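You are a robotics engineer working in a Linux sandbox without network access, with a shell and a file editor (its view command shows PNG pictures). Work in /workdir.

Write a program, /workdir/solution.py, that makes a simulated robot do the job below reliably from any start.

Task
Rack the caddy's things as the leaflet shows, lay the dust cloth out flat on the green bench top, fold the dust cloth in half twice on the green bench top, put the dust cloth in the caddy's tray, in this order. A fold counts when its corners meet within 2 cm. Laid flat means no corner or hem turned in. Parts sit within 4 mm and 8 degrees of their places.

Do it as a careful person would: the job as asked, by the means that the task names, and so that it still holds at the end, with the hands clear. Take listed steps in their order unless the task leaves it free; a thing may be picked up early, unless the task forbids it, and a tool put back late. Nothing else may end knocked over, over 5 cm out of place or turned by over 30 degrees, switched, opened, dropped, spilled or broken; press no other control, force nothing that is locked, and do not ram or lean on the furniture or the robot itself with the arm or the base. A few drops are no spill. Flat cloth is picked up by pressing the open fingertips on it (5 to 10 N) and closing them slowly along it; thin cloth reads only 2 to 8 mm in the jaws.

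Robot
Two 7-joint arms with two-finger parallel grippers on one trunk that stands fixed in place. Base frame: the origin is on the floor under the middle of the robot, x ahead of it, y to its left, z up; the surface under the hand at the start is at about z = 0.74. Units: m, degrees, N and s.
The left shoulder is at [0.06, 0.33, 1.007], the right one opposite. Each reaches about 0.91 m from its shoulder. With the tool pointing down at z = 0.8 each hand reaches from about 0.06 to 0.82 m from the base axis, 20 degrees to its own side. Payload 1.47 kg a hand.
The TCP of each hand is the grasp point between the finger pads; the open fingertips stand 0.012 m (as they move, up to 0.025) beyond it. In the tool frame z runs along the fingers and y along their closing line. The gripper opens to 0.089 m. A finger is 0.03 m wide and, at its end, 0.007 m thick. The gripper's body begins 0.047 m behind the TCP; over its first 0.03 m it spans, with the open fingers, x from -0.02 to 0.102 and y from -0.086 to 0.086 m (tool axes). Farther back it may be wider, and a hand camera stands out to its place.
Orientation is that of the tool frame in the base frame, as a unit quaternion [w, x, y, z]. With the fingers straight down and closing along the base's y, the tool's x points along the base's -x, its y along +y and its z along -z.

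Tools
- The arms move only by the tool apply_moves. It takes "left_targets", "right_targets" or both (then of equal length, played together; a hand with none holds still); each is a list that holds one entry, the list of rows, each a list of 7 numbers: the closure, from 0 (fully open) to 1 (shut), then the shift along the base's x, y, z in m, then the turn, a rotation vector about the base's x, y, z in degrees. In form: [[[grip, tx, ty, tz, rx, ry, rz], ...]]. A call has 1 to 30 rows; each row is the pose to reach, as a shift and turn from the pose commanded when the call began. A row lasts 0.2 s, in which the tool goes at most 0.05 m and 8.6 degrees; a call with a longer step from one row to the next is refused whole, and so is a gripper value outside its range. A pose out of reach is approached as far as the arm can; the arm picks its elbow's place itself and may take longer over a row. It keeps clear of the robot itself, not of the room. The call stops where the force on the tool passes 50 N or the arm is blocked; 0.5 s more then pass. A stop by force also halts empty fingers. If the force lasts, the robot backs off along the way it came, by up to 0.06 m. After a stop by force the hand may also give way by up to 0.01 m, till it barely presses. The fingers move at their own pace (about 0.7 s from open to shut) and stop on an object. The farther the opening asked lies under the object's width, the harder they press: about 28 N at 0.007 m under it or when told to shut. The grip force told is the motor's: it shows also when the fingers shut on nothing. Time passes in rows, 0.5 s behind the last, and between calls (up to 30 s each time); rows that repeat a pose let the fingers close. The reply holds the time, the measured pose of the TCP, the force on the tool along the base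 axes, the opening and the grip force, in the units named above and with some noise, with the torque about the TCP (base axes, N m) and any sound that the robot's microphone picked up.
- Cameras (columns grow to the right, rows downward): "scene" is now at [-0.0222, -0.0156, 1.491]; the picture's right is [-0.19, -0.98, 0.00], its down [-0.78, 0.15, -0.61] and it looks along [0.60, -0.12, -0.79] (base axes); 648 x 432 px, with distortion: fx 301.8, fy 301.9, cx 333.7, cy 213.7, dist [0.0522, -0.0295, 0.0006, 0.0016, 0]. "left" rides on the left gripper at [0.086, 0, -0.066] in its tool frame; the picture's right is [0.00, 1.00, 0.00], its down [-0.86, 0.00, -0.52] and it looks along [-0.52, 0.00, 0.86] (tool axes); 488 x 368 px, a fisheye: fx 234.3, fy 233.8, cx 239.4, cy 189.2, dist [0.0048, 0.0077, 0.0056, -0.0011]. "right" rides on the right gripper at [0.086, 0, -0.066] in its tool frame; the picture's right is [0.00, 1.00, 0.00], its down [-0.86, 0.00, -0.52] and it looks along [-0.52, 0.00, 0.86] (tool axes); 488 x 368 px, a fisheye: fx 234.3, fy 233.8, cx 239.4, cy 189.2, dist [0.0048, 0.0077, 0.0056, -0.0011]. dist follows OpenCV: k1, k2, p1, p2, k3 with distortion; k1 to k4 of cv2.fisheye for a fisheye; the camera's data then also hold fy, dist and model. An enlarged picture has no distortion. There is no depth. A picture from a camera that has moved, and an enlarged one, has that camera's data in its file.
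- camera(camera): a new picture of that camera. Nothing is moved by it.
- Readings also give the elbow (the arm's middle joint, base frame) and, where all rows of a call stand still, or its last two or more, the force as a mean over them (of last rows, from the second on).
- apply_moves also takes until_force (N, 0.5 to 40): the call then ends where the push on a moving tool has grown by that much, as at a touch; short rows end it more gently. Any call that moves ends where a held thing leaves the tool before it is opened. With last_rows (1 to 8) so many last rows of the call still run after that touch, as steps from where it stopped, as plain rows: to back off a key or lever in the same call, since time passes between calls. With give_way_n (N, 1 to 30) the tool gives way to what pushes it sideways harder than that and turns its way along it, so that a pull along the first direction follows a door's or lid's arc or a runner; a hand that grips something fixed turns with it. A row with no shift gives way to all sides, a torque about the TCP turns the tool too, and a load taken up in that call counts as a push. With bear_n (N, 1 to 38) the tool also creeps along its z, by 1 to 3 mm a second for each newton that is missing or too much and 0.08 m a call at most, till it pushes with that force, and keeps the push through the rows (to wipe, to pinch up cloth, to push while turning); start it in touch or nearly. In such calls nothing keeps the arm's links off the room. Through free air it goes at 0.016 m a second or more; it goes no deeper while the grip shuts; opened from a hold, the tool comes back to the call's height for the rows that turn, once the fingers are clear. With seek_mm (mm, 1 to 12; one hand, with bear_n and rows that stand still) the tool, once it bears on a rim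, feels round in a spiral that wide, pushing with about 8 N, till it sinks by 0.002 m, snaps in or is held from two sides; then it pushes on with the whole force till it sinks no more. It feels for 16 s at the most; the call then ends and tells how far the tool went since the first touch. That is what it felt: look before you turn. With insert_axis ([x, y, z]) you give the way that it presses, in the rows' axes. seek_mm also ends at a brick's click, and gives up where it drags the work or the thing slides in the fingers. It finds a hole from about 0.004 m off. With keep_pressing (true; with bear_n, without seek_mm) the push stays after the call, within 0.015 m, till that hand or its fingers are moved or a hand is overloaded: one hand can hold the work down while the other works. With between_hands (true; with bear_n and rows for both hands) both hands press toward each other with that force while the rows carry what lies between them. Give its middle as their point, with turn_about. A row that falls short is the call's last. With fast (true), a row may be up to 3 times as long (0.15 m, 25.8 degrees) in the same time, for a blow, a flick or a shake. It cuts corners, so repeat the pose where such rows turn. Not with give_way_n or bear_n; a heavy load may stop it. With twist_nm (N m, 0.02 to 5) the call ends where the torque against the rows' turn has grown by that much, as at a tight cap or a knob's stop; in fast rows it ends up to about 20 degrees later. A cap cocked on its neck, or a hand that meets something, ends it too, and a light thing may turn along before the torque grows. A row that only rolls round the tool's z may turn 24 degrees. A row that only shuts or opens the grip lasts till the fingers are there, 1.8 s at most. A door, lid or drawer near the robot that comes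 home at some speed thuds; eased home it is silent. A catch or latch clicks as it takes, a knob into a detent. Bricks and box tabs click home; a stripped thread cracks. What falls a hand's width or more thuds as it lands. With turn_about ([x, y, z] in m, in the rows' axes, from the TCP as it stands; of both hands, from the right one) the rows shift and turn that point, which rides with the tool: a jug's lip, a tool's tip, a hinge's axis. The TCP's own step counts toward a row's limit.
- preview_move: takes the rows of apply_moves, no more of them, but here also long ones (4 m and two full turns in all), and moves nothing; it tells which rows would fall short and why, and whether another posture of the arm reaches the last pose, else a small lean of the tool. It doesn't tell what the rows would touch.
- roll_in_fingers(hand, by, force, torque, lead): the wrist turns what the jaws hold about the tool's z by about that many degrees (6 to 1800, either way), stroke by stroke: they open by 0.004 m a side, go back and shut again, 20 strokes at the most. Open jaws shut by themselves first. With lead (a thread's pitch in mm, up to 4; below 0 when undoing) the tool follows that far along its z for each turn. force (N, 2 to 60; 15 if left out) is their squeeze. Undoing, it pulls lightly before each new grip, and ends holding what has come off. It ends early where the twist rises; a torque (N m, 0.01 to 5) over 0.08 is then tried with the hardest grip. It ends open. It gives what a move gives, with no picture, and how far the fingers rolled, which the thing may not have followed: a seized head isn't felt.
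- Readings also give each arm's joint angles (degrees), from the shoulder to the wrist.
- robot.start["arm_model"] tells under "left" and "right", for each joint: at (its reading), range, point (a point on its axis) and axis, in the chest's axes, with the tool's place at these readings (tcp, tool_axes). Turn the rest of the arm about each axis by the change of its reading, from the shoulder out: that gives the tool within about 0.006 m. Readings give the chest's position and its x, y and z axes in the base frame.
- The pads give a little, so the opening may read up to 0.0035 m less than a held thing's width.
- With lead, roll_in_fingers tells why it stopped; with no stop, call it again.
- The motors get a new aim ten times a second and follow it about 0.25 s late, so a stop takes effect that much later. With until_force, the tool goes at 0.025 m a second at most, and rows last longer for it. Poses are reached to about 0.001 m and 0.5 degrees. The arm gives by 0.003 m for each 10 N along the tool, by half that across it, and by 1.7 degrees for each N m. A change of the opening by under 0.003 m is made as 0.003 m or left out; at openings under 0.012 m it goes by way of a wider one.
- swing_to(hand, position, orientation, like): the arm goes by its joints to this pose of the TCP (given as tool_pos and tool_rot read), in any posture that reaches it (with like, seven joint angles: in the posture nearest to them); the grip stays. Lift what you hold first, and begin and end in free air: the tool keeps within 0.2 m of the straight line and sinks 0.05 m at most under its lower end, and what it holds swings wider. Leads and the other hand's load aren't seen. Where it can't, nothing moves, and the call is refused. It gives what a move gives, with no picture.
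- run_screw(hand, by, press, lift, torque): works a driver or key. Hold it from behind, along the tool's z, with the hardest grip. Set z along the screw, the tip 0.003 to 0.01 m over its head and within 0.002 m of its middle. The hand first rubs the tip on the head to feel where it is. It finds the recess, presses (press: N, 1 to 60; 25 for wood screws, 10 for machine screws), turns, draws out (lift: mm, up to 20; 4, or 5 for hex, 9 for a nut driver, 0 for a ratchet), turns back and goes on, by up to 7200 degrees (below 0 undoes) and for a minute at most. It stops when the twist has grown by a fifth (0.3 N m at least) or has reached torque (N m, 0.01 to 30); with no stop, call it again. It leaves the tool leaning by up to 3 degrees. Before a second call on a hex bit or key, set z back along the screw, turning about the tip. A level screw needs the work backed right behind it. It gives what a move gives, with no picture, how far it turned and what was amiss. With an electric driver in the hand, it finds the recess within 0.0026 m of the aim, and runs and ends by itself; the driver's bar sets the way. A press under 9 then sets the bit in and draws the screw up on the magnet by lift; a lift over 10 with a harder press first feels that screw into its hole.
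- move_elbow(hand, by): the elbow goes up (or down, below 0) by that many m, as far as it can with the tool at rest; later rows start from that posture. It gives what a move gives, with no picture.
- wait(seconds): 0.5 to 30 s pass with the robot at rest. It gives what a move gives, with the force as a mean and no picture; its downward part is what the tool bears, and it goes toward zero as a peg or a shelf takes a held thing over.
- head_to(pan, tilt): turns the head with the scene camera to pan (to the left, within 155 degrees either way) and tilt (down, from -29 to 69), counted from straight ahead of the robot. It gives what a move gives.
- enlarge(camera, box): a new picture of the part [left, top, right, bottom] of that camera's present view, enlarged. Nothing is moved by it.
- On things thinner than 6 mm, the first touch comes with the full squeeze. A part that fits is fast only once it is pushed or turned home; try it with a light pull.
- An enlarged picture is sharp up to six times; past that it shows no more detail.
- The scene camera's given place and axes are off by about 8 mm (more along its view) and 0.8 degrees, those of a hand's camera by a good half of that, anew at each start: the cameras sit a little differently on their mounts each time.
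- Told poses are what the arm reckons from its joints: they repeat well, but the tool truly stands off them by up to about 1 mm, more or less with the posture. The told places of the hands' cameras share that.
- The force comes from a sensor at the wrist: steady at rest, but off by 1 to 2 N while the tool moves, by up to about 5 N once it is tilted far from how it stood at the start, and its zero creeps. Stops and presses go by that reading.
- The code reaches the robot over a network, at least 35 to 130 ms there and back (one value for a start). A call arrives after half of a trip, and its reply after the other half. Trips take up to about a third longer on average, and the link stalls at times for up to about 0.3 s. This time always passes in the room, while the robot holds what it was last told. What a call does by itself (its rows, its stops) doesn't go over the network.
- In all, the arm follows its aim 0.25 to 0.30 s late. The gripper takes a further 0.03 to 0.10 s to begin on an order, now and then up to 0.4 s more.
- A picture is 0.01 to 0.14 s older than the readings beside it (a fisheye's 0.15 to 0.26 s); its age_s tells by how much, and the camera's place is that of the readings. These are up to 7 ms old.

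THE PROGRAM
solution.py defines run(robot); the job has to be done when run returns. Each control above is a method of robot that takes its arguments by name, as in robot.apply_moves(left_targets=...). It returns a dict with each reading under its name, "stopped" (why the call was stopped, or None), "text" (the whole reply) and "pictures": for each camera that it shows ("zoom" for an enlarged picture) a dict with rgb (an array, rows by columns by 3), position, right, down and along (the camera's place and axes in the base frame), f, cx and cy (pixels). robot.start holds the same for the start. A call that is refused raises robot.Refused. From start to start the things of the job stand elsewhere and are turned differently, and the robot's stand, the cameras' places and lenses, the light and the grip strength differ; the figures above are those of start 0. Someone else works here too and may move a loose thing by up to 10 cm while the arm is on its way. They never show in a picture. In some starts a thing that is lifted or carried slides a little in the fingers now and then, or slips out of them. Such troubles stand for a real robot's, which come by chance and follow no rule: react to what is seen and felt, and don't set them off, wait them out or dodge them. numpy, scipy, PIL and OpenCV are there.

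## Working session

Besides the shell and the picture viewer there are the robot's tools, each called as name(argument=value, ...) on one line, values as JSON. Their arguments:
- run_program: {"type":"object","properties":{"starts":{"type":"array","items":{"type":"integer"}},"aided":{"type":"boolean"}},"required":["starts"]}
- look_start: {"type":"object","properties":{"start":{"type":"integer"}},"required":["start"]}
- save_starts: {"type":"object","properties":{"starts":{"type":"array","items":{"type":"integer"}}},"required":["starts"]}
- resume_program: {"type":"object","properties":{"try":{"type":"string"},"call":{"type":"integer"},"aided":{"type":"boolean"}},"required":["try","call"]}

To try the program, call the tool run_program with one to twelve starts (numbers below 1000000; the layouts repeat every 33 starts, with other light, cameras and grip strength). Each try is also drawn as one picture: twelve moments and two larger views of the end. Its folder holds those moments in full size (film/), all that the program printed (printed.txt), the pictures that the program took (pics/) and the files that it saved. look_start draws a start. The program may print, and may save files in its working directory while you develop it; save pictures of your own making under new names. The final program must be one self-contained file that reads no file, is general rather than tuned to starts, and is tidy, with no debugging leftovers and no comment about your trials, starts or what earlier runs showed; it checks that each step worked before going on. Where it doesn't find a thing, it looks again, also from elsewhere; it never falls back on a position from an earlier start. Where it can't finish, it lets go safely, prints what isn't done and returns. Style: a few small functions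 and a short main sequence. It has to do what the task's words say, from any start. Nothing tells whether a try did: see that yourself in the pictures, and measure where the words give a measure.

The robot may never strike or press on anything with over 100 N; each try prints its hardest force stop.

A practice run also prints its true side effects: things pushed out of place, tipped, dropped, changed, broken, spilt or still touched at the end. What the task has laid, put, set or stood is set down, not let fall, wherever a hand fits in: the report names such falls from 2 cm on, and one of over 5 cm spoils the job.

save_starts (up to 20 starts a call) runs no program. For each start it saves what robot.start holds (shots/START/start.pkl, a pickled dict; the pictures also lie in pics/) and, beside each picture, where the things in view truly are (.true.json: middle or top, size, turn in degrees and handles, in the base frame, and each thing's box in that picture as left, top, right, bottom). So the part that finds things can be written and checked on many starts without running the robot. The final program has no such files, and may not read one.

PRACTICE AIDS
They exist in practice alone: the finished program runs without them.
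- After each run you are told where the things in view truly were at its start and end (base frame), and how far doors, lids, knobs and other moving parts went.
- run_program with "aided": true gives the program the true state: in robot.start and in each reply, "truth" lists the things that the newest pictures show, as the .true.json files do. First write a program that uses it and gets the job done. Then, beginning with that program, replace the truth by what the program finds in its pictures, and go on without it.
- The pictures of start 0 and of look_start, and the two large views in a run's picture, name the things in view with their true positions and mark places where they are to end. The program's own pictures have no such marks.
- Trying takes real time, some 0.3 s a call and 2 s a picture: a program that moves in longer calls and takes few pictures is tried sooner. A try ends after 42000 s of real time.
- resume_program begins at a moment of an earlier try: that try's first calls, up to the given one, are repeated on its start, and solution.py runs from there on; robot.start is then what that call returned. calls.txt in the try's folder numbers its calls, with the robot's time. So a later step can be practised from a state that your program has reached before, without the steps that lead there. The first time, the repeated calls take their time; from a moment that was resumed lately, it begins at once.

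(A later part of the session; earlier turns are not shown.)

```bash
cd /workdir; cat dev/src/f_cloth.py
```

```text
# -------------------------------------------------------- handling the cloth

HEM_GRIP = 0.026  # how much of a hem the fingers take when it juts over the bench's edge
INSET = 0.03  # from the folded cloth's corners to the hold on its hems
FLAP = 0.021  # from a pinch's middle to the hem beside it
ELBOW_OUT = {"left": [35, 50, 30, 100, -85, 55, -147],  # postures in which a hand can lean far over at the edge
             "right": [-10, 40, 60, 140, -118, 66, 52]}
VIEW_BOX = [60, 40, 420, 280]


class Zone(NamedTuple):
    """The free part of the bench: its near edge and its middle."""
    edge: float
    y: float


def finger_end(width):
    """How far the fingers stand beyond the TCP at this opening."""
    return np.interp(width, [0, 0.035, 0.05, 0.07, OPEN], [TIP, TIP, 0.0228, 0.0184, 0.012])


def with_width(pose, width, still):
    """The pose at another opening, with the finger on the side still staying where it is."""
    _, closing, fingers = pose.rotation.as_matrix().T
    shift = (closing * np.sign(closing[:2] @ still) * (pose.width - width) / 2
             + fingers * (finger_end(pose.width) - finger_end(width)))
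    return pose.moved(shift[:2], shift[2]).but(width=width)


def poses(rig, hands=SIDE):
    return {hand: rig.pose(hand) for hand in hands}


def check_cloth_held(rig, hands):
    if any(map(rig.empty, hands)):
        raise Failed("the cloth is not in the fingers")


def withdraw(rig):
    """Takes both hands up and apart."""
    rig.move({hand: in_reach(hand, pose.moved(0.03 * SIDE[hand] * LEFT).but(z=max(pose.z, 0.87))) for hand, pose in poses(rig).items()})
    rig.swing("left", Pose(0.4, 0.45, 1.0, 0))
    rig.swing("right", Pose(0.45, -0.2, 1.02, 0))
    rig.move({hand: pose.but(width=OPEN) for hand, pose in poses(rig).items()})


def set_down(rig):
    """Lowers whatever the hands hold till it touches, and lets it go."""
    loaded = poses(rig, [hand for hand in SIDE if rig.presses(hand) and not rig.empty(hand)])
    if loaded:
        rig.move({hand: in_reach(hand, pose.but(z=min(pose.z, BENCH_Z + 0.012))) for hand, pose in loaded.items()}, until_force=3)
    for hand in SIDE:
        rig.let_go(hand, min(rig.gap(hand) + 0.015, OPEN), HOVER_Z)


def look_down(rig, xy, yaw=0.0, hand="right"):
    pose = Pose(*xy - 0.045 * unit(yaw), 1.045, yaw, *12 * unit(yaw))
    too_far = distance(pose.xy, SHOULDER[hand][:2]) - 0.82
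    rig.move({hand: in_reach(hand, pose.moved(-max(too_far, 0) * unit(yaw)), unit(yaw))}, rest=1)
    return rig.view(hand, VIEW_BOX)


def find_heap(rig):
    return Outline(rig.view("scene"), (0.62, 0.15), (0.35, 0.45), 0.76)


def see_cloth(rig, zone):
    withdraw(rig)
    middle = np.array([zone.edge + CLOTH / 2, zone.y])
    return Outline(look_down(rig, middle), middle, CLOTH / 2 + 0.04, BENCH_Z + 0.002)


def see_strip(rig, zone):
    """Looks at the cloth after its first fold, with the left hand."""
    pose = rig.pose("left")
    rig.move({"left": in_reach("left", pose.moved(0.03 * LEFT, 0.08))})
    view = look_down(rig, np.array([zone.edge + 0.04, zone.y + 0.12]), hand="left")
    strip = Outline(view, (zone.edge + 0.08, zone.y + 0.02), (0.14, 0.2), BENCH_Z + 0.004)
    if strip.size[0] > CLOTH / 2 + 0.02:
        raise Failed("the hems of the first fold do not meet")
    return strip


def see_packet(rig, zone):
    """Looks at the cloth after its second fold."""
    middle = np.array([zone.edge + 0.05, zone.y + CLOTH / 4])
    packet = Outline(look_down(rig, middle), middle, 0.2, BENCH_Z + 0.005)
    if packet.size.max() > CLOTH / 2 + 0.02:
        raise Failed("the hems of the second fold do not meet")
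    return packet


def pressing(hand, xy, z, yaw, width, lean=0):
    """A pose with both fingertips on the plane z, turned from yaw no more than reaching it takes."""
    for turn in range(0, 40, 4):
        way = unit(wrap(yaw + SIDE[hand] * turn, bearing(hand, xy), 180))
        pose = in_reach(hand, Pose(*xy, z, yaw + SIDE[hand] * turn, *lean * way, width), way, headroom=0.06)
        tilt = np.hypot(pose.lean_x, pose.lean_y)
        if tilt < 47 and reaches(hand, pose.moved(up=0.06)):
            return pose.moved(up=0.015 * np.sin(np.radians(tilt)))
    raise Failed("the cloth is out of reach")


def touch_down(rig, holds, gap):
    rig.move({hand: [in_reach(hand, hold.but(z=0.88)), hold.moved(up=0.04), hold.moved(up=gap)] for hand, hold in holds.items()})
    for hand, hold in holds.items():
        if not rig.move({hand: hold.moved(up=-0.012)}, step=0.005, until_force=3):
            raise Failed("the fingers felt nothing under them")


def pinch(rig, holds, gap):
    """Pinches the cloth up with these hands, wider and harder with one that missed it."""
    for force in (8, 9, 10):
        touch_down(rig, holds, gap)
        rig.move(poses(rig, holds), rest=3, bear_n=force)
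        rig.move({hand: [pose.but(width=pose.width / 2), pose.but(width=0)] for hand, pose in poses(rig, holds).items()},
                 rest=4, bear_n=force)
        rig.move({hand: pose.moved(up=0.03) for hand, pose in poses(rig, holds).items()}, step=0.015)
        holds = {hand: hold.but(width=hold.width + 0.008) for hand, hold in holds.items() if rig.empty(hand)}
        if not holds:
            return
    raise Failed("the cloth could not be pinched up")


def push_back_leaflet(rig, zone):
    """Nudges the leaflet's stand back where it leaves the cloth no room."""
    for _ in range(3):
        foot = nearest_obstacle(look_down(rig, np.array([zone.edge + CLOTH / 2, zone.y])), zone)
        if foot[0] > zone.edge + CLOTH + 0.017:
            return
        start = in_reach("right", Pose(*foot - 0.035 * AWAY, BENCH_Z + 0.008, 90, 30, 0, 0), AWAY, 0.06)
        end = in_reach("right", start.but(x=zone.edge + CLOTH + 0.01), AWAY)
        rig.move({"right": [start.moved(-0.04 * AWAY, 0.1), start]})
        rig.move({"right": end}, until_force=15)
        rig.move({"right": start.moved(-0.04 * AWAY, 0.1)})


def pinch_corners(rig, xy):
    """Pinches up the two near corners of the cloth that lies about xy."""
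    heap = Outline(look_down(rig, xy, bearing("right", xy)), xy, 0.25, 0.75)
    holds = {hand: pressing(hand, heap.corner(NEAR, side) + turned((0.029, -side * inset), heap.yaw), 0.7465, heap.yaw + 92, 0.045, lean)
             for (hand, side), inset, lean in zip(SIDE.items(), (0.01, 0.02), (0, 30))}
    for hand in ("right", "left"):
        rig.swing(hand, in_reach(hand, holds[hand].but(z=0.9)))
    pinch(rig, holds, gap=0.03)


def hang_and_lay(rig, zone):
    """Hangs the cloth taut from its held corners and lays it toward the robot.

    The hands open beyond the bench's edge, where the pinched hem can spring out.
    """
    start = poses(rig)
    span = start["left"].xy - start["right"].xy
    middle, half, askew = start["right"].xy + span / 2, distance(span, 0) / 2 - 0.004, wrap(heading(span) - 90)

    def pair(xy, z, half, askew=0.0):
        return {hand: in_reach(hand, Pose(*xy + SIDE[hand] * half * unit(90 + askew), z, 90 * round(pose.yaw / 90) + askew, width=0))
                for hand, pose in start.items()}

    def follow(pairs, **options):
        rig.move({hand: [pair[hand] for pair in pairs] for hand in SIDE}, **options)

    free = np.array([0.52, zone.y + 0.01])  # the right hand holds farther from its side than the left one
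    rig.move({hand: in_reach(hand, pose.but(z=0.93)) for hand, pose in start.items()}, step=0.035)
    follow([pair(0.7 * middle + 0.3 * free, 1.09, half, 0.6 * askew), pair(free, 1.1, half)], step=0.04)
    check_cloth_held(rig, SIDE)
    follow([pair(free, 1.1, CLOTH / 2)], step=0.005, until_force=2)
    half = distance(rig.pose("left").xy, rig.pose("right").xy) / 2 - 0.003
    way = [pair(np.array([zone.edge + x, free[1]]), z, half) for x, z in ((0.3, 1.06), (0.25, 1.005), (0.02, 0.775), (-0.03, 0.75))]
    follow(way[:1], step=0.035, rest=1)
    follow(way[1:], step=0.025)
    check_cloth_held(rig, SIDE)
    rig.move({hand: pose.but(width=0.05) for hand, pose in poses(rig).items()}, rest=1)
    rig.move({hand: pose.moved(-0.01 * AWAY, 0.06) for hand, pose in poses(rig).items()}, step=0.02)


def draw(rig, ends, shifts):
    """Presses a fingertip of each of these hands on the cloth and draws it along by its shift, to its end."""
    touch_down(rig, {hand: end.moved(-shifts[hand]) for hand, end in ends.items()}, 0.015)
    rig.move(poses(rig, ends), rest=2, bear_n=5)
    rig.move({hand: pose.moved(shifts[hand]) for hand, pose in poses(rig, ends).items()}, step=0.008, bear_n=5)


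def draw_in(rig, zone):
    """Draws the laid cloth by its far corners till it is all on the bench; gives its outline."""
    places = {hand: np.array([zone.edge + CLOTH + 0.006, zone.y + side * (CLOTH / 2 - 0.002)]) for hand, side in SIDE.items()}
    ends = {hand: in_reach(hand, Pose(*places[hand] - (0.024, side * 0.028), BENCH_Z + 0.004, -90 * side, 10, 0, 0), AWAY, 0.06)
            for hand, side in SIDE.items()}
    for drawn in range(3):
        outline = see_cloth(rig, zone)
        shifts = {hand: places[hand] - outline.corner(FAR, side) for hand, side in SIDE.items()}
        if drawn == 2 or distance(list(shifts.values()), 0).max() < 0.012:
            return outline
        draw(rig, ends, shifts)


def spread_cloth(rig, zone):
    """Lays the cloth out flat; gives its outline."""
    for _ in range(3):
        with suppress(Failed):
            pinch_corners(rig, find_heap(rig).centre)
            hang_and_lay(rig, zone)
            outline = draw_in(rig, zone)
            if outline.dent() < 0.016:
                return outline
        set_down(rig)
        withdraw(rig)
        rig.park("left")
    raise Failed("the cloth would not lie flat")


def fold_once(rig, zone, outline):
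    """Lifts the cloth by its middle line and lays it away from the robot, the right corners jutting over the edge.

    The right hand keeps hold of the crease. Gives the frame of the middle of the hems.
    """
    width = 0.05
    middles = {hand: (outline.corner(NEAR, side) + outline.corner(FAR, side)) / 2 - 0.002 * AWAY for hand, side in SIDE.items()}
    way = heading(middles["left"] - middles["right"])
    pinch(rig, {hand: pressing(hand, middles[hand] - side * FLAP * unit(way), BENCH_Z + 0.002, way + 90 * (side + 1), width)
                for hand, side in SIDE.items()}, gap=0.012)
    start, hang = poses(rig), (CLOTH - width) / 2
    half = distance(start["left"].xy, start["right"].xy) / 2
    askew = -7

    def pair(x, z, yaw):
        return {hand: in_reach(hand, Pose(*placed((0, side * half), (zone.edge + x - 0.007, zone.y, yaw)), BENCH_Z + z, yaw - 90 * side, width=0))
                for hand, side in SIDE.items()}

    rig.move({hand: in_reach(hand, pose.but(z=BENCH_Z + hang + 0.025)) for hand, pose in start.items()}, step=0.02)
    rig.move(pair(-0.025, hang + 0.02, 0), step=0.025, rest=1)
    way = [pair(*key) for key in ((-0.022, hang - 0.03, 0), (0.03, hang - 0.045, 0), (hang - 0.045, 0.04, askew), (hang, 0.012, askew))]
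    rig.move({hand: [step[hand] for step in way] for hand in SIDE}, step=0.02)
    check_cloth_held(rig, SIDE)
    free_crease(rig, "left")
    return np.r_[placed((-hang - 0.003, 0), (zone.edge + hang - 0.007, zone.y, askew)), askew]


def free_crease(rig, hand):
    """Lets a pinched crease go and strokes it down."""
    rig.move({hand: rig.pose(hand).but(width=0.024)}, rest=1)
    pose = rig.pose(hand)
    rig.move({hand: [in_reach(hand, pose.moved(x * AWAY, z)) for x, z in ((0, 0.008), (0.03, 0.012), (0.03, 0.06))]}, step=0.012)


def grip_hem(rig, hand, zone, y):
    """Comes up under the hems that jut over the edge and shuts on their faces."""
    other_arm = SHOULDER[hand][:2] * (1, -1)
    room = zone.edge - max(0.135, other_arm[0] + 0.034 + np.sqrt(max(0.125 ** 2 - (y - other_arm[1]) ** 2, 0)))
    lean = np.degrees(np.arcsin(np.clip(room / 0.27, 0.47, 0.77)))  # the wrist has to miss the robot's table and other arm
    hold = Pose(zone.edge - 0.004, y, BENCH_Z + np.interp(lean, (28, 50), (0.008, 0.002)), 90, lean, 0, 0)
    wide = with_width(hold, 0.085, -AWAY)
    rig.swing(hand, wide.moved((-0.02, 0.03 * SIDE[hand]), 0.1), ELBOW_OUT[hand])
    rig.move({hand: [wide.moved(x * AWAY, z) for x, z in ((-0.03, 0.07), (-0.03, -0.02), (-0.018, -0.042), (-0.002, -0.042))]}, step=0.02)
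    arc = ((-0.002, -0.032), (-0.008, -0.022), (-0.009, -0.013), (-0.003, -0.007), (0, -0.002), (0, 0))
    rig.move({hand: [wide.moved(x * AWAY, z) for x, z in arc]}, step=0.005)
    rig.move({hand: [with_width(hold, width, -AWAY) for width in np.linspace(0.075, 0, 7)]}, rest=2)
    check_cloth_held(rig, [hand])


def free_hem(rig, hand, back):
    """Opens the upper finger and draws the lower one out from under the hems."""
    opened = with_width(rig.pose(hand), 0.03, back)
    rig.move({hand: opened}, rest=1)
    rig.move({hand: [opened.moved(0.015 * back), opened.moved(0.03 * back, 0.02), opened.moved(0.035 * back, 0.06)]}, step=0.01)


def fold_again(rig, zone, strip):
    """Turns the right half of the strip over onto its left half, by its hems and its crease."""
    way = strip[2]
    see_strip(rig, zone)
    grip_hem(rig, "left", zone, placed((0, FLAP - CLOTH / 2), strip)[1])
    near, far = rig.pose("left"), rig.pose("right").but(lean_x=0, lean_y=0)

    def mirrored(xy, spring):
        return placed(turned(xy - strip[:2], -way) * (1, -1) + spring, strip)

    near_goal = Pose(*mirrored(near.xy, (0.006, -0.001)), BENCH_Z + 0.016, 270 + 2 * way, *min(near.lean_x, 38) * unit(2 * way), 0)
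    far_goal = Pose(*mirrored(far.xy, (0, -0.008)), BENCH_Z + 0.016, far.yaw - 180, width=0)

    def between(start, goal, share, z, turn):
        pose = Pose(*np.add(start, share * np.subtract(goal, start)))
        return pose.but(z=BENCH_Z + z, yaw=start.yaw + turn * (goal.yaw - start.yaw))

    arch = ((0.02, 0.025, 0.08), (0.1, 0.06, 0.3), (0.25, 0.1, 0.45), (0.5, 0.115, 0.5), (0.75, 0.1, 0.58), (0.9, 0.06, 0.75), (0.97, 0.03, 0.95), (1, 0.016, 1))
    for part in (arch[:4], arch[4:]):
        rig.move({"left": [between(near, near_goal, *key) for key in part],
                  "right": [in_reach("right", between(far, far_goal, *key).moved(-0.012 * np.sin(np.pi * key[2]) * unit(way))) for key in part]}, step=0.02, roll=True)
    check_cloth_held(rig, SIDE)
    free_crease(rig, "right")
    free_hem(rig, "left", -unit(way))


def draw_to_edge(rig, zone):
    """Draws the folded cloth along till its corners jut over the edge; gives the y of a hold on them."""
    for _ in range(3):
        packet = see_packet(rig, zone)
        y = packet.corner(NEAR, 1)[1] - INSET
        jut = zone.edge - packet.near_side(y)
        if jut > HEM_GRIP - 0.005:
            return y
        end = in_reach("right", Pose(zone.edge + 0.022, y - 0.015, BENCH_Z + 0.008, 90, 10, 0, 0), AWAY, 0.06)
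        draw(rig, {"right": end}, {"right": (jut - HEM_GRIP) * AWAY})
        rig.move({"right": rig.pose("right").moved(up=0.04)}, step=0.015)
    raise Failed("the folded cloth would not slide to the edge")


def lift_packet(rig, zone, y):
    """Takes the folded cloth by its four corners."""
    grip_hem(rig, "right", zone, y)
    hold = rig.pose("right")
    rig.move({"right": [in_reach("right", hold.moved((x, y), z).but(lean_x=min(lean, hold.lean_x))) for x, y, z, lean in
                        ((0.01, 0, 0.04, 50), (0.06, -0.03, 0.13, 35), (0.1, -0.06, 0.23, 20), (0.06, -0.06, 0.35, 15))]}, step=0.02)
    check_cloth_held(rig, ["right"])


def lay_packet(rig, caddy):
    """Lays the hanging packet in the middle of the caddy's tray, with the rack not behind the hand."""
    yaw = min(wrap(caddy[2] + np.array([0, 90, 180]), bearing("right", caddy[:2])), key=lambda yaw: abs(yaw - bearing("right", caddy[:2]) + 25))

    def pose(x, y, z, lean):
        return in_reach("right", Pose(*placed((x, y + CLOTH / 4 - INSET), np.r_[caddy[:2], yaw]), TRAY_Z + z, yaw + 90, *lean * unit(yaw), 0))

    rig.move({"right": [pose(0.05, -0.06, 0.345, 15), pose(0.075, -0.065, 0.22, 15)]}, step=0.025, rest=1)
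    way = ((0.075, -0.065, 0.175, 15), (0.045, -0.052, 0.15, 17), (-0.005, -0.025, 0.1, 20), (-0.035, 0.002, 0.05, 25), (-0.046, 0.004, 0.028, 27), (-0.052, -0.006, 0.012, 28))
    rig.move({"right": [pose(*key) for key in way]}, step=0.015)
    check_cloth_held(rig, ["right"])
    opened = with_width(rig.pose("right"), 0.03, unit(yaw))
    rig.move({"right": opened}, rest=1)
    rig.move({"right": [opened.moved(-0.008 * unit(yaw), 0.015), *(in_reach("right", opened.moved(-0.02 * unit(yaw), z)) for z in (0.06, 0.16))]}, step=0.01)
```

```bash
cd /workdir; cat dev/src/c_caddy.py dev/src/d_rack.py
```

```text
# ------------------------------------------------- the caddy and its things
# The caddy's frame has its origin in the middle of the tray and y toward the rack.

TRAY_Z, RACK_Z, WALL_Z, PIN_Z = 0.746, 0.766, 0.776, 0.811
CADDY_MIDDLE = np.array([0, 0.057])
CADDY_CORNERS = np.array([(-0.118, -0.118), (0.118, -0.118), (0.118, 0.232), (-0.118, 0.232)])
CADDY_EDGES = np.vstack([
    side_edges([(-0.118, 0.115), *CADDY_CORNERS[:2], (0.118, 0.115)], WALL_Z, 20),
    side_edges([(0.118, 0.125), *CADDY_CORNERS[2:], (-0.118, 0.125)], RACK_Z, 16),
    box_edges((0, 0), (0.112, 0.112), WALL_Z, 20, hole=True),
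    box_edges((0.03, 0.2033), (0.0285, 0.0135), RACK_Z, 6, hole=True),
    *(round_edges((x, 0.1468), 0.022, RACK_Z, 24, hole=True) for x in (-0.072, 0, 0.072))])
CADDY_WALLS = box_edges((0, 0), (0.115, 0.115), WALL_Z, 21)
CADDY_COLUMNS = np.array([(-0.036, 0.2033, 0.012, PIN_Z), (-0.09, 0.2033, 0.004, PIN_Z), (0.09, 0.2033, 0.004, PIN_Z),
                          *((x, y, 0.003, WALL_Z) for x, y in CADDY_WALLS[:, :2]),  # x, y, radius, top
                          *((x, 0.174, 0.062, RACK_Z) for x in (-0.06, 0, 0.06))])


@dataclass(eq=False)
class Thing:
    name: str
    colour: tuple      # of its top
    edges: np.ndarray  # of its top
    width: float
    height: float
    squeeze: float     # how far under its width the jaws are asked to close
    place: tuple       # in the caddy's frame
    seat: float        # the height of its foot when racked
    entry: float       # the height at which its foot meets the rack
    round: bool = True

    @property
    def radius(self):
        return self.width / 2 if self.round else 0.029

    def shading(self, rgb):
        return likeness(rgb, self.colour, 0.22) * rgb.sum(axis=-1) * (80 / sum(self.colour))


TAPE = np.vstack([round_edges((0, 0), 0.0234, 0, 36), round_edges((0, 0), 0.0146, 0, 18, hole=True)])
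SLEEVE = np.vstack([round_edges((0, 0), 0.0177, 0, 36), round_edges((0, 0), 0.008, 0, 18, hole=True)])
POT, SPONGE = round_edges((0, 0), 0.0204, 0, 36), box_edges((0, 0), (0.024, 0.009), 0, 12)
THINGS = [  # in the leaflet's order
    Thing("yellow tape", (175, 149, 49), TAPE, 0.048, 0.024, 0.005, (-0.036, 0.2033), RACK_Z, PIN_Z),
    Thing("purple tape", (105, 77, 103), TAPE, 0.048, 0.024, 0.005, (-0.036, 0.2033), RACK_Z + 0.024, PIN_Z),
    Thing("sponge", (176, 148, 47), SPONGE, 0.024, 0.075, 0.011, (0.03, 0.2033), TRAY_Z, RACK_Z, round=False),
    Thing("sleeve", (158, 151, 116), SLEEVE, 0.035, 0.1, 0.008, (0.09, 0.2033), RACK_Z, PIN_Z),
    Thing("sleeve", (158, 151, 116), SLEEVE, 0.035, 0.1, 0.008, (-0.09, 0.2033), RACK_Z, PIN_Z),
    Thing("blue pot", (91, 101, 129), POT, 0.042, 0.056, 0.005, (-0.072, 0.1468), TRAY_Z, RACK_Z),
    Thing("green pot", (83, 119, 63), POT, 0.042, 0.056, 0.005, (0, 0.1468), TRAY_Z, RACK_Z),
    Thing("red pot", (155, 70, 56), POT, 0.042, 0.056, 0.005, (0.072, 0.1468), TRAY_Z, RACK_Z)]


def woodiness(rgb):
    return rgb @ np.array([1, -0.5, -0.3], np.float32)


def search_caddy(view, centre, half):
    """The caddy's rough frame within half of centre."""
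    points = grid(centre, np.add(half, 0.25), 0.004)
    score, yaw = match_edges(woodiness(view.plan(points, 0.772)), points, CADDY_EDGES, np.arange(-180, 180, 3))
    best = np.unravel_index(score.argmax(), score.shape)
    return np.r_[points[best], yaw[best]]


def fit_caddy(view, guess):
    """The caddy's frame in this view, or None."""
    frame, _, share = fit_edges([view], woodiness, CADDY_EDGES, guess, (6, 3, 2))
    if share < 0.5:
        frame, _, share = fit_edges([view], woodiness, CADDY_EDGES, search_caddy(view, guess[:2], 0.12), (8, 6, 3, 2))
    return frame if share > 0.4 else None


def find_top(view, thing, z, centre, half, avoid=()):
    """The frame of the thing's top on the plane z within half of centre, or None."""
    points = grid(centre, half + 0.035, 0.0015)
    edges = thing.edges + [0, 0, z, 0, 0]
    score, yaw = match_edges(thing.shading(view.plan(points, z)), points, edges, range(0, 1 if thing.round else 180, 4))
    score[abs(points - centre).max(axis=2) > half] = 0
    for spot in avoid:
        score[distance(points, spot[:2]) < 0.033] = 0
    best = np.unravel_index(score.argmax(), score.shape)
    frame, _, share = fit_edges([view], thing.shading, edges, np.r_[points[best], yaw[best]], (4, 3, 2))
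    return frame if score[best] > 0.45 and share > 0.35 else None


class Survey:
    """The caddy's frame, its racked things and where the loose ones stand, from one view.

    What was racked before counts as racked unless it is seen elsewhere.
    """

    def __init__(self, view, frame, racked_before):
        self.frame, self.loose = frame, {}
        self.racked = [thing for thing in THINGS if self._seated(view, thing)]
        if THINGS[1] in self.racked:  # the purple tape hides the yellow one that bears it
            self.racked = list(dict.fromkeys([THINGS[0], *self.racked]))
        for thing in sorted(THINGS, key=racked_before.__contains__):
            taken = [*(placed(t.place, frame) for t in (thing, *self.racked, *racked_before)), *self.loose.values()]
            spot = thing not in self.racked and find_top(view, thing, TRAY_Z + thing.height, frame[:2], 0.2, taken)
            if isinstance(spot, np.ndarray):
                self.loose[thing] = spot
        self.seen = len(self.racked) + len(self.loose)
        self.racked += [thing for thing in racked_before if thing not in (*self.racked, *self.loose)]

    def _seated(self, view, thing):
        place = placed(thing.place, self.frame)
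        top = find_top(view, thing, thing.seat + thing.height, place, 0.006)
        return top is not None and distance(top[:2], place) < 0.005

    def follow(self, frame):
        """Takes note that the caddy, with all in it, now stands at this frame."""
        turn = frame[2] - self.frame[2]
        self.loose = {thing: np.r_[frame[:2] + turned(spot[:2] - self.frame[:2], turn), spot[2] + turn]
                      for thing, spot in self.loose.items()}
        self.frame = frame

    def obstacles(self, apart_from=(0, 0), by=0.015):
        """Upright columns (x, y, radius, top) that the hand has to miss."""
        columns = np.array([
            *np.c_[placed(CADDY_COLUMNS[:, :2], self.frame), CADDY_COLUMNS[:, 2:]],
            *((*placed(t.place, self.frame), t.radius, t.seat + t.height) for t in self.racked),
            *((*spot[:2], t.radius, TRAY_Z + t.height) for t, spot in self.loose.items())])
        return columns[distance(columns[:, :2], apart_from) > by]


def overview(frame, yaw):
    return in_reach("right", Pose(*placed((0, 0.04), frame) - 0.016 * unit(yaw), 0.95, yaw))


def find_caddy(rig):
    """The caddy's rough frame, from the head."""
    rig.park("right")
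    frame = search_caddy(rig.view("scene"), (0.62, -0.3), (0.25, 0.5))
    rig.swing("right", overview(frame, bearing("right", frame[:2])))
    return frame


def calibrate(rig, guess):
    """Finds how the right camera sits on its mount, from three sides; gives the caddy's frame."""
    views = []
    for turn in (0, -80, 80):
        rig.move({"right": overview(guess, bearing("right", guess[:2]) + turn)}, rest=1)
        views.append(rig.view("right"))
    guess = search_caddy(views[0], guess[:2], 0.12)
    frame, mount, share = fit_edges(views, woodiness, CADDY_EDGES, guess, (10, 6, 4, 3, 2), 0.004)
    if share < 0.5:
        raise Failed("the caddy was not found")
    rig.mounts["right"] = mount
    return frame


def survey_caddy(rig, guess, racked=()):
    """Looks at the caddy from one side after another, till all its things are accounted for."""
    surveys = []
    for turn in (0, 180, 90, 270):
        yaw = wrap(guess[2], bearing("right", guess[:2]), 180) + turn
        yaw = bearing("right", guess[:2]) + np.clip(wrap(yaw - bearing("right", guess[:2])), -150, 150)
        rig.move({"right": overview(guess, yaw)}, rest=1)
        view = rig.view("right")
        frame = fit_caddy(view, guess)
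        guess = find_caddy(rig) if frame is None else frame
        if frame is not None:
            surveys.append(Survey(view, frame, racked))
            racked = surveys[-1].racked
            if surveys[-1].seen == len(THINGS):
                break
    if not surveys:
        raise Failed("the caddy was not found")
    return max(surveys, key=lambda survey: (len(survey.racked) + len(survey.loose), survey.seen))


# ------------------------------------------------- sliding the caddy, racking

GRIP_DEPTH = 0.015  # of the fingertips under a thing's top
HOVER_Z = 0.89
HEADROOM = 0.018  # under a carried thing, which may slide down in the fingers
NUDGES = 0.0015 * np.array([(0, 0), (1, 0), (-1, 0), (0, 1), (0, -1), (1, 1), (-1, 1), (-1, -1), (1, -1), (2, 0), (-2, 0)])


def gaps(pose, obstacles, load=None):
    """How far each part of the upright hand, and its load, is beside and over each column."""
    jaw = pose.width / 2
    parts = [(0, 0.015, 0.015, jaw + 0.012), (0.02, 0.015, 0.015, jaw + 0.02),  # height over the tips, back, front, side
             (0.04, 0.02, 0.02, jaw + 0.035), (0.071, 0.02, 0.102, 0.086), (0.1, 0.04, 0.11, 0.086)]
    if load:
        parts.append((GRIP_DEPTH - load.height, load.radius, load.radius, load.width / 2))
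    rise, back, front, side = np.array(parts).T[..., None]
    x, y = turned(obstacles[:, :2] - pose.xy, -pose.yaw).T
    return np.hypot(x - x.clip(-back, front), y - y.clip(-side, side)) - obstacles[:, 2], pose.z + rise - obstacles[:, 3]


def clearance(pose, obstacles):
    return np.maximum(*gaps(pose, obstacles)).min()


def clearest(pose, turns, obstacles, like):
    """The pose, turned so that the hand has room and then so that its yaw is near like."""
    poses = [pose.but(yaw=wrap(pose.yaw + turn, bearing("right", pose.xy))) for turn in turns]
    return max((p for p in poses if abs(p.yaw - bearing("right", p.xy)) < 168),
               key=lambda p: min(clearance(p, obstacles), 0.012) - 1e-5 * abs(p.yaw - like))


def wall_hold(survey, shift):
    """A free hold on the tray's wall from which a pull by shift turns the caddy least."""
    def cost(pose):
        arm = pose.xy - placed(CADDY_MIDDLE, survey.frame)
        room = min(clearance(pose, survey.obstacles()[len(CADDY_COLUMNS):]), 0.008)
        out_of_reach = sum(not reaches("right", pose.moved(part * shift, 0.06)) for part in (0, 0.3, 1))
        return abs(arm @ unit(heading(shift) + 90)) - 20 * room + out_of_reach

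    walls = [w for w in edges_at(CADDY_WALLS, survey.frame)[(CADDY_WALLS[:, 1] < 0.09) & (abs(CADDY_WALLS[:, :2]).min(axis=1) < 0.09)]]
    return min((Pose(*w[:2], 0.762, heading(w[3:]) + turn, width=0.022) for w in walls for turn in (-90, 90)), key=cost)


def slide_caddy(rig, survey, goal):
    """Slides the caddy, unturned, till its origin is at the goal; gives the survey made there."""
    for _ in range(4):
        shift = goal - survey.frame[:2]
        if distance(shift, 0) < 0.012:
            return survey
        hold = wall_hold(survey, shift)
        rig.move({"right": [in_reach("right", hold.but(z=HOVER_Z + 0.02))]}, rest=1)
        frame = fit_caddy(rig.view("right"), survey.frame)
        if frame is not None and distance(frame[:2], survey.frame[:2]) < 0.004:
            rig.move({"right": [hold.moved(up=0.06), hold.moved(up=0.022)]})
            if not rig.move({"right": hold}, until_force=5):
                rig.grip("right", 0)
                if rig.holds("right", 0.008):
                    rig.move({"right": hold.but(width=0).moved(shift)}, step=0.012)
            rig.let_go("right", hold.width, HOVER_Z + 0.02)
        survey = survey_caddy(rig, survey.frame + np.r_[rig.pose("right").xy - hold.xy, 0], survey.racked)
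    raise Failed("the caddy could not be slid to its place")


def racking_spot(survey, edge):
    """The nearest spot, nearer or to the right, where the upright hand reaches all over the caddy."""
    places = placed([thing.place for thing in THINGS], survey.frame)
    spots = np.vstack([places, *(spot[:2] for spot in survey.loose.values())])

    def cost(shift):
        too_far = distance(spots + shift, SHOULDER["right"][:2]).max() - 0.685
        overhang = edge - shift[0] - min(placed(CADDY_MIDDLE, survey.frame)[0] - 0.08, places[:, 0].min() + 0.02)
        return distance(shift, 0) + 10 * max(too_far, 0) + 20 * max(overhang, 0)

    return survey.frame[:2] + min(-grid((0.15, 0.15), 0.15, 0.005).reshape(-1, 2), key=cost)


def take(rig, thing, survey):
    """Picks the thing up; tells whether that worked."""
    spot, top = survey.loose[thing], TRAY_Z + thing.height
    hold = Pose(*spot[:2], top - GRIP_DEPTH, spot[2], width=thing.width + 0.014)
    hold = clearest(hold, range(0, 360, 5 if thing.round else 180), survey.obstacles(spot[:2]), rig.pose("right").yaw)
    rig.move({"right": in_reach("right", hold.moved(-CAMERA_OFFSET * unit(hold.yaw)).but(z=HOVER_Z))}, rest=1)
    seen = find_top(rig.view("right"), thing, top, spot[:2], 0.01)
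    if seen is None or distance(seen[:2], spot[:2]) > 0.008:
        return False
    hold = hold.but(x=seen[0], y=seen[1], yaw=hold.yaw if thing.round else wrap(seen[2], hold.yaw, 180))
    rig.move({"right": [hold.but(z=HOVER_Z), hold.but(z=top + 0.012)]})
    if not rig.move({"right": hold}, until_force=5):
        rig.grip("right", thing.width - thing.squeeze)
        if rig.holds("right", thing.width):
            return True
    rig.let_go("right", hold.width, HOVER_Z)
    return False


def carry(rig, thing, end, survey):
    """Carries the held thing to over this pose, on the way that lets it stay lowest."""
    start, obstacles = rig.pose("right").moved(up=0.015), survey.obstacles(survey.loose[thing][:2])

    def way(via):
        poses = [Pose(*p).but(z=start.z) for p in (*np.linspace(start, via, 9), *np.linspace(via, end, 9)[1:])]
        lifts = [np.max(HEADROOM - over, where=beside < 0.006, initial=0) for beside, over in (gaps(p, obstacles, thing) for p in poses)]
        lifts = np.maximum.accumulate([0, *lifts[1:], end.z - start.z])
        return [p.moved(up=lift) for k, p in enumerate(poses) for lift in lifts[k:k + 2]]

    def cost(poses):
        return distance(np.diff(poses, axis=0)[:, :2], 0) @ (np.array(poses)[1:, 2] - start.z + 0.03) ** 3

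    vias = [start.but(x=x, y=y, yaw=yaw) for x, y in grid((start.xy + end.xy) / 2, 0.09, 0.0125).reshape(-1, 2)
            for yaw in np.linspace(start.yaw, end.yaw, 3) if reaches("right", Pose(x, y, end.z, yaw))]
    poses = min(map(way, vias), key=cost)
    rig.move({"right": [p for p, q in zip(poses, [None, *poses]) if p != q]}, step=0.025, rest=1)


def insert(rig, thing, seat):
    """Lowers the held thing into its place, feeling round for the hole or pin; tells whether it went in."""
    entry = seat.moved(up=thing.entry - thing.seat)
    rim = entry.z + 0.003
    for nudge in turned(NUDGES, seat.yaw):
        if not rig.holds("right", thing.width):
            return False
        now = rig.pose("right")
        rig.move({"right": [now.moved(up=0.004), entry.moved(nudge).but(z=min(now.z + 0.004, entry.z + HEADROOM))]})
        if not rig.move({"right": entry.moved(nudge, -0.006)}, step=0.002, until_force=3):
            rig.move({"right": seat.moved(nudge, -0.002)}, until_force=6)
        if rig.pose("right").z < min(rim - 0.0085, seat.z + 0.02):
            return True
        rim = rig.pose("right").z
        if rim > entry.z + 0.005:  # it has slid in the fingers
            break
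    return False


def over_place(rig, thing, survey):
    """Carries the held thing to over its place; gives the pose in which it will sit there."""
    for _ in range(3):
        now, place = rig.pose("right"), placed(thing.place, survey.frame)
        seat = Pose(*place, thing.seat + thing.height - GRIP_DEPTH, survey.frame[2], width=thing.width + 0.01)
        seat = clearest(seat, range(0, 360, 5 if thing.round else 180), survey.obstacles(place), now.yaw).but(width=now.width)
        carry(rig, thing, seat.moved(up=thing.entry - thing.seat + HEADROOM), survey)
        frame = fit_caddy(rig.view("right"), survey.frame)
        shift = np.zeros(2) if frame is None else placed(thing.place, frame) - place
        if distance(shift, 0) < 0.006:
            break
        survey.follow(frame)
    return seat.moved(0.7 * shift)


def put(rig, thing, survey):
    """Sets the held thing down in its place or, failing that, back where it stood; tells whether it went in."""
    grasp = rig.pose("right")
    seated = insert(rig, thing, over_place(rig, thing, survey))
    if not seated and rig.holds("right", thing.width):
        back = grasp.moved(survey.loose[thing][:2] - grasp.xy)
        carry(rig, thing, back.moved(up=HEADROOM), survey)
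        rig.move({"right": back.moved(up=-0.012)}, step=0.002, until_force=3)
    rig.let_go("right", thing.width + 0.01, HOVER_Z)
    return seated


def rack_things(rig, survey):
    """Racks the things in the leaflet's order; gives the last survey."""
    edge = bench_edge(rig.view("scene"), 0)
    for _ in range(2 * len(THINGS)):
        survey = slide_caddy(rig, survey, racking_spot(survey, edge))
        thing = next((thing for thing in THINGS if thing not in survey.racked), None)
        if thing is None:
            return survey
        if thing not in survey.loose:
            raise Failed(f"the {thing.name} was not found")
        seated = take(rig, thing, survey) and put(rig, thing, survey)
        survey = survey_caddy(rig, survey.frame, survey.racked + [thing] * seated)
    raise Failed("not all things could be racked")
```

```bash
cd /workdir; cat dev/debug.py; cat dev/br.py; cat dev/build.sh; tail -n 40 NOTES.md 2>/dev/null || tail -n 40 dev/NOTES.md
```

```text
import os,sys
np.set_printoptions(suppress=True,precision=4,linewidth=200)
START=int('0'+''.join(c for c in os.getcwd().split('start')[-1].split('_')[0] if c.isdigit()))
X0=[0]; SCORES=[]
def note(*a): print(*[round(float(x),4) if isinstance(x,(float,np.floating)) else x for x in a])
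def _log(s,tag='',hands=('right',)):
    r=s.readings; print(f"{tag} t={r['t']}",*[f"{h[0]}:{np.round(s.pose(h)[:3],4).tolist()} {np.round(s.pose(h)[3:6]).tolist()} F{r[h+'_contact_force']} T{r[h+'_torque']} w{r[h+'_gripper_width']} g{r[h+'_grip_force']}" for h in hands],r.get('sound',''))
def _true(s,n): return [t for t in s.readings.get('truth',[]) if t['name']==n]
def _items(s): return [t for t in s.readings.get('truth',[]) if any(w in t['name'] for w in('pot','tape','sleeve','sponge')) and 'goal' not in t['name']]
def _audit(s,sv):
    print('survey t',s.readings['t'],'racked',len(sv.racked),'loose',len(sv.loose),sv.frame)
    T=_true(s,"caddy's tray")
    if T:
        f=np.r_[T[0]['top'][:2],T[0]['yaw']]; print('  cerr',((sv.frame-f)[:2]*1000).round(1),round(wrap(sv.frame[2]-f[2]),1),'items',' '.join(f"{t['name'][:2]}{tuple(int(round(x)) for x in turned(t['centre'][:2]-f[:2],-f[2])*1000)}".replace(' ','')+(f"T{t['tilt']}" if t['tilt']>3 else '') for t in sorted(_items(s),key=lambda t:t['name'])))
        for th,sp in sv.loose.items():
            c=[t for t in _items(s) if all(w in t['name'] for w in th.name.split())]
            e=min([distance(t['centre'][:2],sp[:2]) for t in c],default=9)
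            if e>0.006: print('NOTE WRONG',th.name,round(e,4))
def _corners(s,tag):
    T=_true(s,'dust cloth')
    if T:
        C=np.array(T[0]['own_corners']); x0=X0[0]
        print(' ',tag,'true',((C-[x0,0,.74])*1000).round().astype(int).tolist(),'top',T[0]['top_z'],'open',T[0]['lies_open'],'spread',round(1000*max(distance(a[:2],b[:2]) for a in C for b in C)))
def _seen(s,o):
    print('seen t',s.readings['t'],'c',((o.centre-[X0[0],0])*1000).round(),'size',(o.size*1000).round(),'yaw',round(o.yaw,1),'area',round(o.area/CLOTH**2,3),'dent',round(o.dent()*1000)); _corners(s,'')
def _tray(s,tag):
    T=_true(s,'dust cloth'); K=_true(s,"caddy's tray")
    if T and K:
        C=np.array(T[0]['own_corners']); L=np.c_[turned(C[:,:2]-K[0]['top'][:2],-K[0]['yaw']),C[:,2]-.746]
        print(tag,'t',s.readings['t'],'true',(L*1000).round().astype(int).tolist(),'top',T[0]['top_z'],'open',T[0]['lies_open'],'spread',round(1000*max(distance(a,b) for a in C for b in C)))
def after(name,owner=None):
    def deco(hook):
        old=getattr(owner,name) if owner else globals()[name]
        def wrapped(*a,**k):
            try: r=old(*a,**k)
            except Failed as e:
                if not hasattr(e,'told'): e.told=1; print('FAILED in',name,e)
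                raise
            hook(r,*a,**k); return r
        setattr(owner,name,wrapped) if owner else globals().__setitem__(name,wrapped)
    return deco
RIG=[0]
@after('__init__',Rig)
def _(r,s,robot):
    RIG[0]=s
    if '/runs/' in os.getcwd(): sys.stdout=open('log.txt','w',buffering=1)
    note('VARIANT',globals().get('VARIANT',0)); T=_true(s,'green bench top'); X0[0]=T[0]['top'][0]-.32 if T else 0
@after('call',Rig)
def _(r,s,tool,**k):
    if r.get('stopped') and 'as much as' not in r['stopped']: print('STOPPED',r['stopped'][:120])
@after('move',Rig)
def _(r,s,paths,*a,**k):
    if not k.get('until_force') and not k.get('bear_n'):
        for h,p in paths.items():
            p=Pose(*np.atleast_2d(p)[-1]); q=s.pose(h); e=distance(p[:3],q[:3]); t=np.degrees((p.rotation*q.rotation.inv()).magnitude())
            if e>0.008 or t>2: print('SHORT',h,sys._getframe(2).f_code.co_name,np.round(p,3),round(e,3),round(t),s.readings[h+'_joint angles'])
@after('__init__',Survey)
def _(r,sv,*a): _audit(RIG[0],sv)
@after('calibrate')
def _(r,s,g): note('mount',s.mounts['right']*1000)
@after('take')
def _(r,s,thing,sv): _log(s,f'take {thing.name} {r}')
@after('insert')
def _(r,s,thing,seat): _log(s,'insert ok' if r else 'PUT BACK' if s.holds('right',thing.width) else 'LOST')
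@after('rack_things')
def _(r,s,sv): note('RACKED',s.readings['t'])
@after('clear_zone')
def _(r,s,sv): note('zone',*r[0],'true',X0[0])
@after('nearest_obstacle')
def _(r,v,z): note('nudged' if r[0]<=z.edge+CLOTH+.017 else 'foot',r-[X0[0],0])
@after('pinch')
def _(r,s,holds,gap): _log(s,'pinched',holds)
@after('hang_and_lay')
def _(r,s,z): note('taut')
@after('see_cloth')
def _(r,s,z): _seen(s,r)
@after('spread_cloth')
def _(r,s,z): note('FLAT')
@after('see_strip')
def _(r,s,z): note('strip',np.r_[r.centre-[X0[0],0],r.yaw],'size',(r.size*1000).round(),'corners',*(((r.corner(NEAR,k)-[X0[0],0])*1000).round() for k in (1,-1))); _corners(s,'peek')
@after('grip_hem')
def _(r,s,hand,z,y): _log(s,'hem',[hand])
@after('see_packet')
def _(r,s,z): _seen(s,r)
@after('fold_twice')
def _(r,s,z,o): note('FOLD2')
@after('draw_to_edge')
def _(r,s,z): note('PUSHED')
@after('stow_packet')
def _(r,s,z,sv): _tray(s,'INTRAY')
@after('set_down')
def _(r,s): note('NOTE set down')
_run=run
def run(robot):
    _run(robot); s=RIG[0]; s.view('scene'); _tray(s,'HOME')
"""br.py RUN [starts] [v]: one-glance log of whole runs"""
import sys,glob,re,json,numpy as np
run=sys.argv[1]; sel=sys.argv[2].split(',') if len(sys.argv)>2 and sys.argv[2] else None; verbose=len(sys.argv)>3
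def rel(l):
    C=np.array(json.loads(re.search(r'true (\[\[.*?\]\])',l)[1])); sp=max(np.linalg.norm(a-b) for a in C for b in C)
    f=lambda v:f'{v[0]},{v[1]}'+(f',z{v[2]}' if abs(v[2])>9 else '')
    if sp>300 and np.linalg.norm(C[0]-C[1])<100: return f'[{f(C[1])} {f(C[0]-C[1])} | {f(C[2])} {f(C[3]-C[2])}]'
    if sp>300: return 'flat'
    return f'[{f(C[1])}: {f(C[0]-C[1])} {f(C[2]-C[1])} {f(C[3]-C[1])}]={sp:.0f}'
for d in sorted(glob.glob(f'/workdir/runs/{run}_start*'),key=lambda d:(open(d+'/log.txt').readline(),d)):
    s=d.split('start')[1]
    if sel and s not in sel: continue
    L=open(d+'/log.txt').read().split('\n'); out=[f'== {s}({int(s)%33}) '+(L[0][8:] if L[0].startswith('VAR') else '')]; last=''; seen=''; stage=''
    takes=sum(l.startswith('take') for l in L); out.append(f'take{takes}')
    for l in L:
        if re.match(r'(Stopped|FAILED|PUT BACK|LOST|NOT WHERE|STOPPED|Traceback|NOTE)',l): out.append('!'+re.sub(r'STOPPED ','',l)[:70]) if 'left the tool' not in l else out.append('~') if out[-1]!='~' else 0
        elif l.startswith('nudged'): out.append('nudged')
        elif l.startswith('taut'): out.append('lay')
        elif l.startswith('seen'): seen=l; out.append('d'+l.split('dent ')[1]) if not stage else 0
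        elif l.startswith('strip'): stage='strip'; out.append('\n  strip '+re.sub(r'[ .]+',' ',l.split('size')[1]).replace('corners','').replace('[ ','[').replace(' ]',']').strip())
        elif l.startswith('drag '): out.append('drag'+str(np.array(re.findall(r'-?[\d.]+',l),float).round().astype(int)))
        elif l.startswith('lay yaw'): out.append('lay%d/%d/%d'%tuple(map(float,re.findall(r'-?[\d.]+',l))))
        elif re.match(r'  peek',l):
            if stage=='strip': out.append(rel(l)); stage='fold'
            elif verbose: out.append('p'+rel(l))
        elif re.match(r'  hem true',l) and verbose: out.append('h'+rel(l))
        elif re.match(r'   ?true',l): last=l
        elif l in('FOLD2','EVEN','PUSHED'): out.append(('\n  ' if l=='FOLD2' else '')+l[0]+(rel(last) if last else '')+' '+re.sub(r'[ .]+',' ',re.search(r'size \[(.*?)\]',seen)[1]).strip().replace(' ','x'))
        elif re.match('INTRAY|HOME',l): out.append(l[0]+(rel(l) if l[0]=='I' else '='+l.split()[-1])+' o'+re.search(r'open 0(\S+)',l)[1])
    print(*out)
#!/bin/bash
# usage: build.sh MAIN.py  (dev build)
cd /workdir; cat dev/src/[a-y]_*.py dev/debug.py "$@" > solution.py; python3 -c "import ast;ast.parse(open('solution.py').read())"
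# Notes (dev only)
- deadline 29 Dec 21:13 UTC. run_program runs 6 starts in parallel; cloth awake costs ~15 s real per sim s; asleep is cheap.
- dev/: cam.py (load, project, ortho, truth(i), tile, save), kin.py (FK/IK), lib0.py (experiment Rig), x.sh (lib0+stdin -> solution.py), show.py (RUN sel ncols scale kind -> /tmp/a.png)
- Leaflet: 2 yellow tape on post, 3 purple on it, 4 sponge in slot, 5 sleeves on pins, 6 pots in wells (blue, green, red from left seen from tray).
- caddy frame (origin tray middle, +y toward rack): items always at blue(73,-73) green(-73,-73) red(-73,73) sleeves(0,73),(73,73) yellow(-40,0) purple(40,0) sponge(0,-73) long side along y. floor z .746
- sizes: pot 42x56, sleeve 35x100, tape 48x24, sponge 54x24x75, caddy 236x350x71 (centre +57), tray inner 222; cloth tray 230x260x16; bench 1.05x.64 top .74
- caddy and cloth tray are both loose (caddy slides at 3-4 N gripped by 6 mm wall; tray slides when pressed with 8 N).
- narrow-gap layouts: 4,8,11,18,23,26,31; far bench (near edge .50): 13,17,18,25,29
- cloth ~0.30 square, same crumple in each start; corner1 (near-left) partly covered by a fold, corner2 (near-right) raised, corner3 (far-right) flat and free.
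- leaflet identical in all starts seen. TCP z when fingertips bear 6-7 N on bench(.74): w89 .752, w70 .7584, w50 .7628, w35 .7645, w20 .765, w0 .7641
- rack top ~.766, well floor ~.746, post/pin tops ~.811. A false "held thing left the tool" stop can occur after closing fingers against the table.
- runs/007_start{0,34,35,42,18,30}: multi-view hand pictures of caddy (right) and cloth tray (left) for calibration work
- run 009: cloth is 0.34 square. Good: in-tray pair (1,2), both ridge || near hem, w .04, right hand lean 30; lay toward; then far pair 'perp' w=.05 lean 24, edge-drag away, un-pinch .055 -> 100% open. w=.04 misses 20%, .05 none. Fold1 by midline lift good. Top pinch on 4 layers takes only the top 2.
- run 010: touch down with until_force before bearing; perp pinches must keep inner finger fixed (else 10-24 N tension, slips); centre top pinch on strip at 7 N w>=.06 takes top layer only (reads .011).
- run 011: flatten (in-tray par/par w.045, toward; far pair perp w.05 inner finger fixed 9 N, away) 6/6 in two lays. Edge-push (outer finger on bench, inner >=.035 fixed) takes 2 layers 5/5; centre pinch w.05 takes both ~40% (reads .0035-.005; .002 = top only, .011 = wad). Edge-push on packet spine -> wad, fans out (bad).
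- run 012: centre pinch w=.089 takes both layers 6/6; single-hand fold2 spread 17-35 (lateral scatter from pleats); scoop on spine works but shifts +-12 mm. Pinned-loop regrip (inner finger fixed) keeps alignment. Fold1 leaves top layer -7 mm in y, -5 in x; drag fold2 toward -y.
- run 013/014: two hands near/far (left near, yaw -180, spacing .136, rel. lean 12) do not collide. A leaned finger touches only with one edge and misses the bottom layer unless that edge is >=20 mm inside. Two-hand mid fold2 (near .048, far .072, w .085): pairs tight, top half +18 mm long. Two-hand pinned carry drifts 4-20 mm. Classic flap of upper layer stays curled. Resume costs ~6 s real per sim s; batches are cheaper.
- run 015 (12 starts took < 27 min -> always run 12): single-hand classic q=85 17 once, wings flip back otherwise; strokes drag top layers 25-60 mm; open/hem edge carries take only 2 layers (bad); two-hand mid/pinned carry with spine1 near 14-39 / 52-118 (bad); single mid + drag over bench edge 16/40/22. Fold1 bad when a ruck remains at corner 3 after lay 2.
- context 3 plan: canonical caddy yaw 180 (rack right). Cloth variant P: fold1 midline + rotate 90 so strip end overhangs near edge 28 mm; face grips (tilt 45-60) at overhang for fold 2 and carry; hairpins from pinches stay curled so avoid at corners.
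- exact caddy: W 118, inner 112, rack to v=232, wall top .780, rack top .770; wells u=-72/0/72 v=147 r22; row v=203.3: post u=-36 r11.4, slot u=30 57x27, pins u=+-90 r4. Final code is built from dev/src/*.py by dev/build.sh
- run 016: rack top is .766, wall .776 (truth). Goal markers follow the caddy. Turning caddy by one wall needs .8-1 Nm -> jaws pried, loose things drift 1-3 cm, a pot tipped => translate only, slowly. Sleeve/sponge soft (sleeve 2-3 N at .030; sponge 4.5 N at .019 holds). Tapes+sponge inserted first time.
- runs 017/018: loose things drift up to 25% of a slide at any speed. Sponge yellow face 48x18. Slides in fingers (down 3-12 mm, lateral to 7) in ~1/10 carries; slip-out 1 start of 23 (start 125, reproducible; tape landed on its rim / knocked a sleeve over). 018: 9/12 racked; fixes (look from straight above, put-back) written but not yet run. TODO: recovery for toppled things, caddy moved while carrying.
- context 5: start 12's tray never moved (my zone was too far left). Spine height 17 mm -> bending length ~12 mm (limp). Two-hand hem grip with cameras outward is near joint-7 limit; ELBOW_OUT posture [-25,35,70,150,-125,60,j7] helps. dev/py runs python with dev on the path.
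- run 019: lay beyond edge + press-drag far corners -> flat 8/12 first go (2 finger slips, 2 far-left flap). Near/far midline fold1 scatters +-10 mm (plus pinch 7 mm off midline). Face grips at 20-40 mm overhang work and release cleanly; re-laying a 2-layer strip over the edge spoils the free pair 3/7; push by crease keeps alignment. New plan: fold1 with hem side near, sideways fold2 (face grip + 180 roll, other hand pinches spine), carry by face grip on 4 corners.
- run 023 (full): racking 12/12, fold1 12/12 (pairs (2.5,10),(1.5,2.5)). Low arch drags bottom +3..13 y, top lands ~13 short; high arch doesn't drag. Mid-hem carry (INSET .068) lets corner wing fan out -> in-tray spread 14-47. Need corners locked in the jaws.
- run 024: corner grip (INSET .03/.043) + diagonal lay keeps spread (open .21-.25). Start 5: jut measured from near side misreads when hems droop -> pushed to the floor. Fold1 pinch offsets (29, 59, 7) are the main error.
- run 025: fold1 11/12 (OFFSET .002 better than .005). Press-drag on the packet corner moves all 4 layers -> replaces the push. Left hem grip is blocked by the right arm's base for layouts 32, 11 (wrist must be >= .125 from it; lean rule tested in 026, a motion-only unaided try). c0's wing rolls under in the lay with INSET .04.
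```

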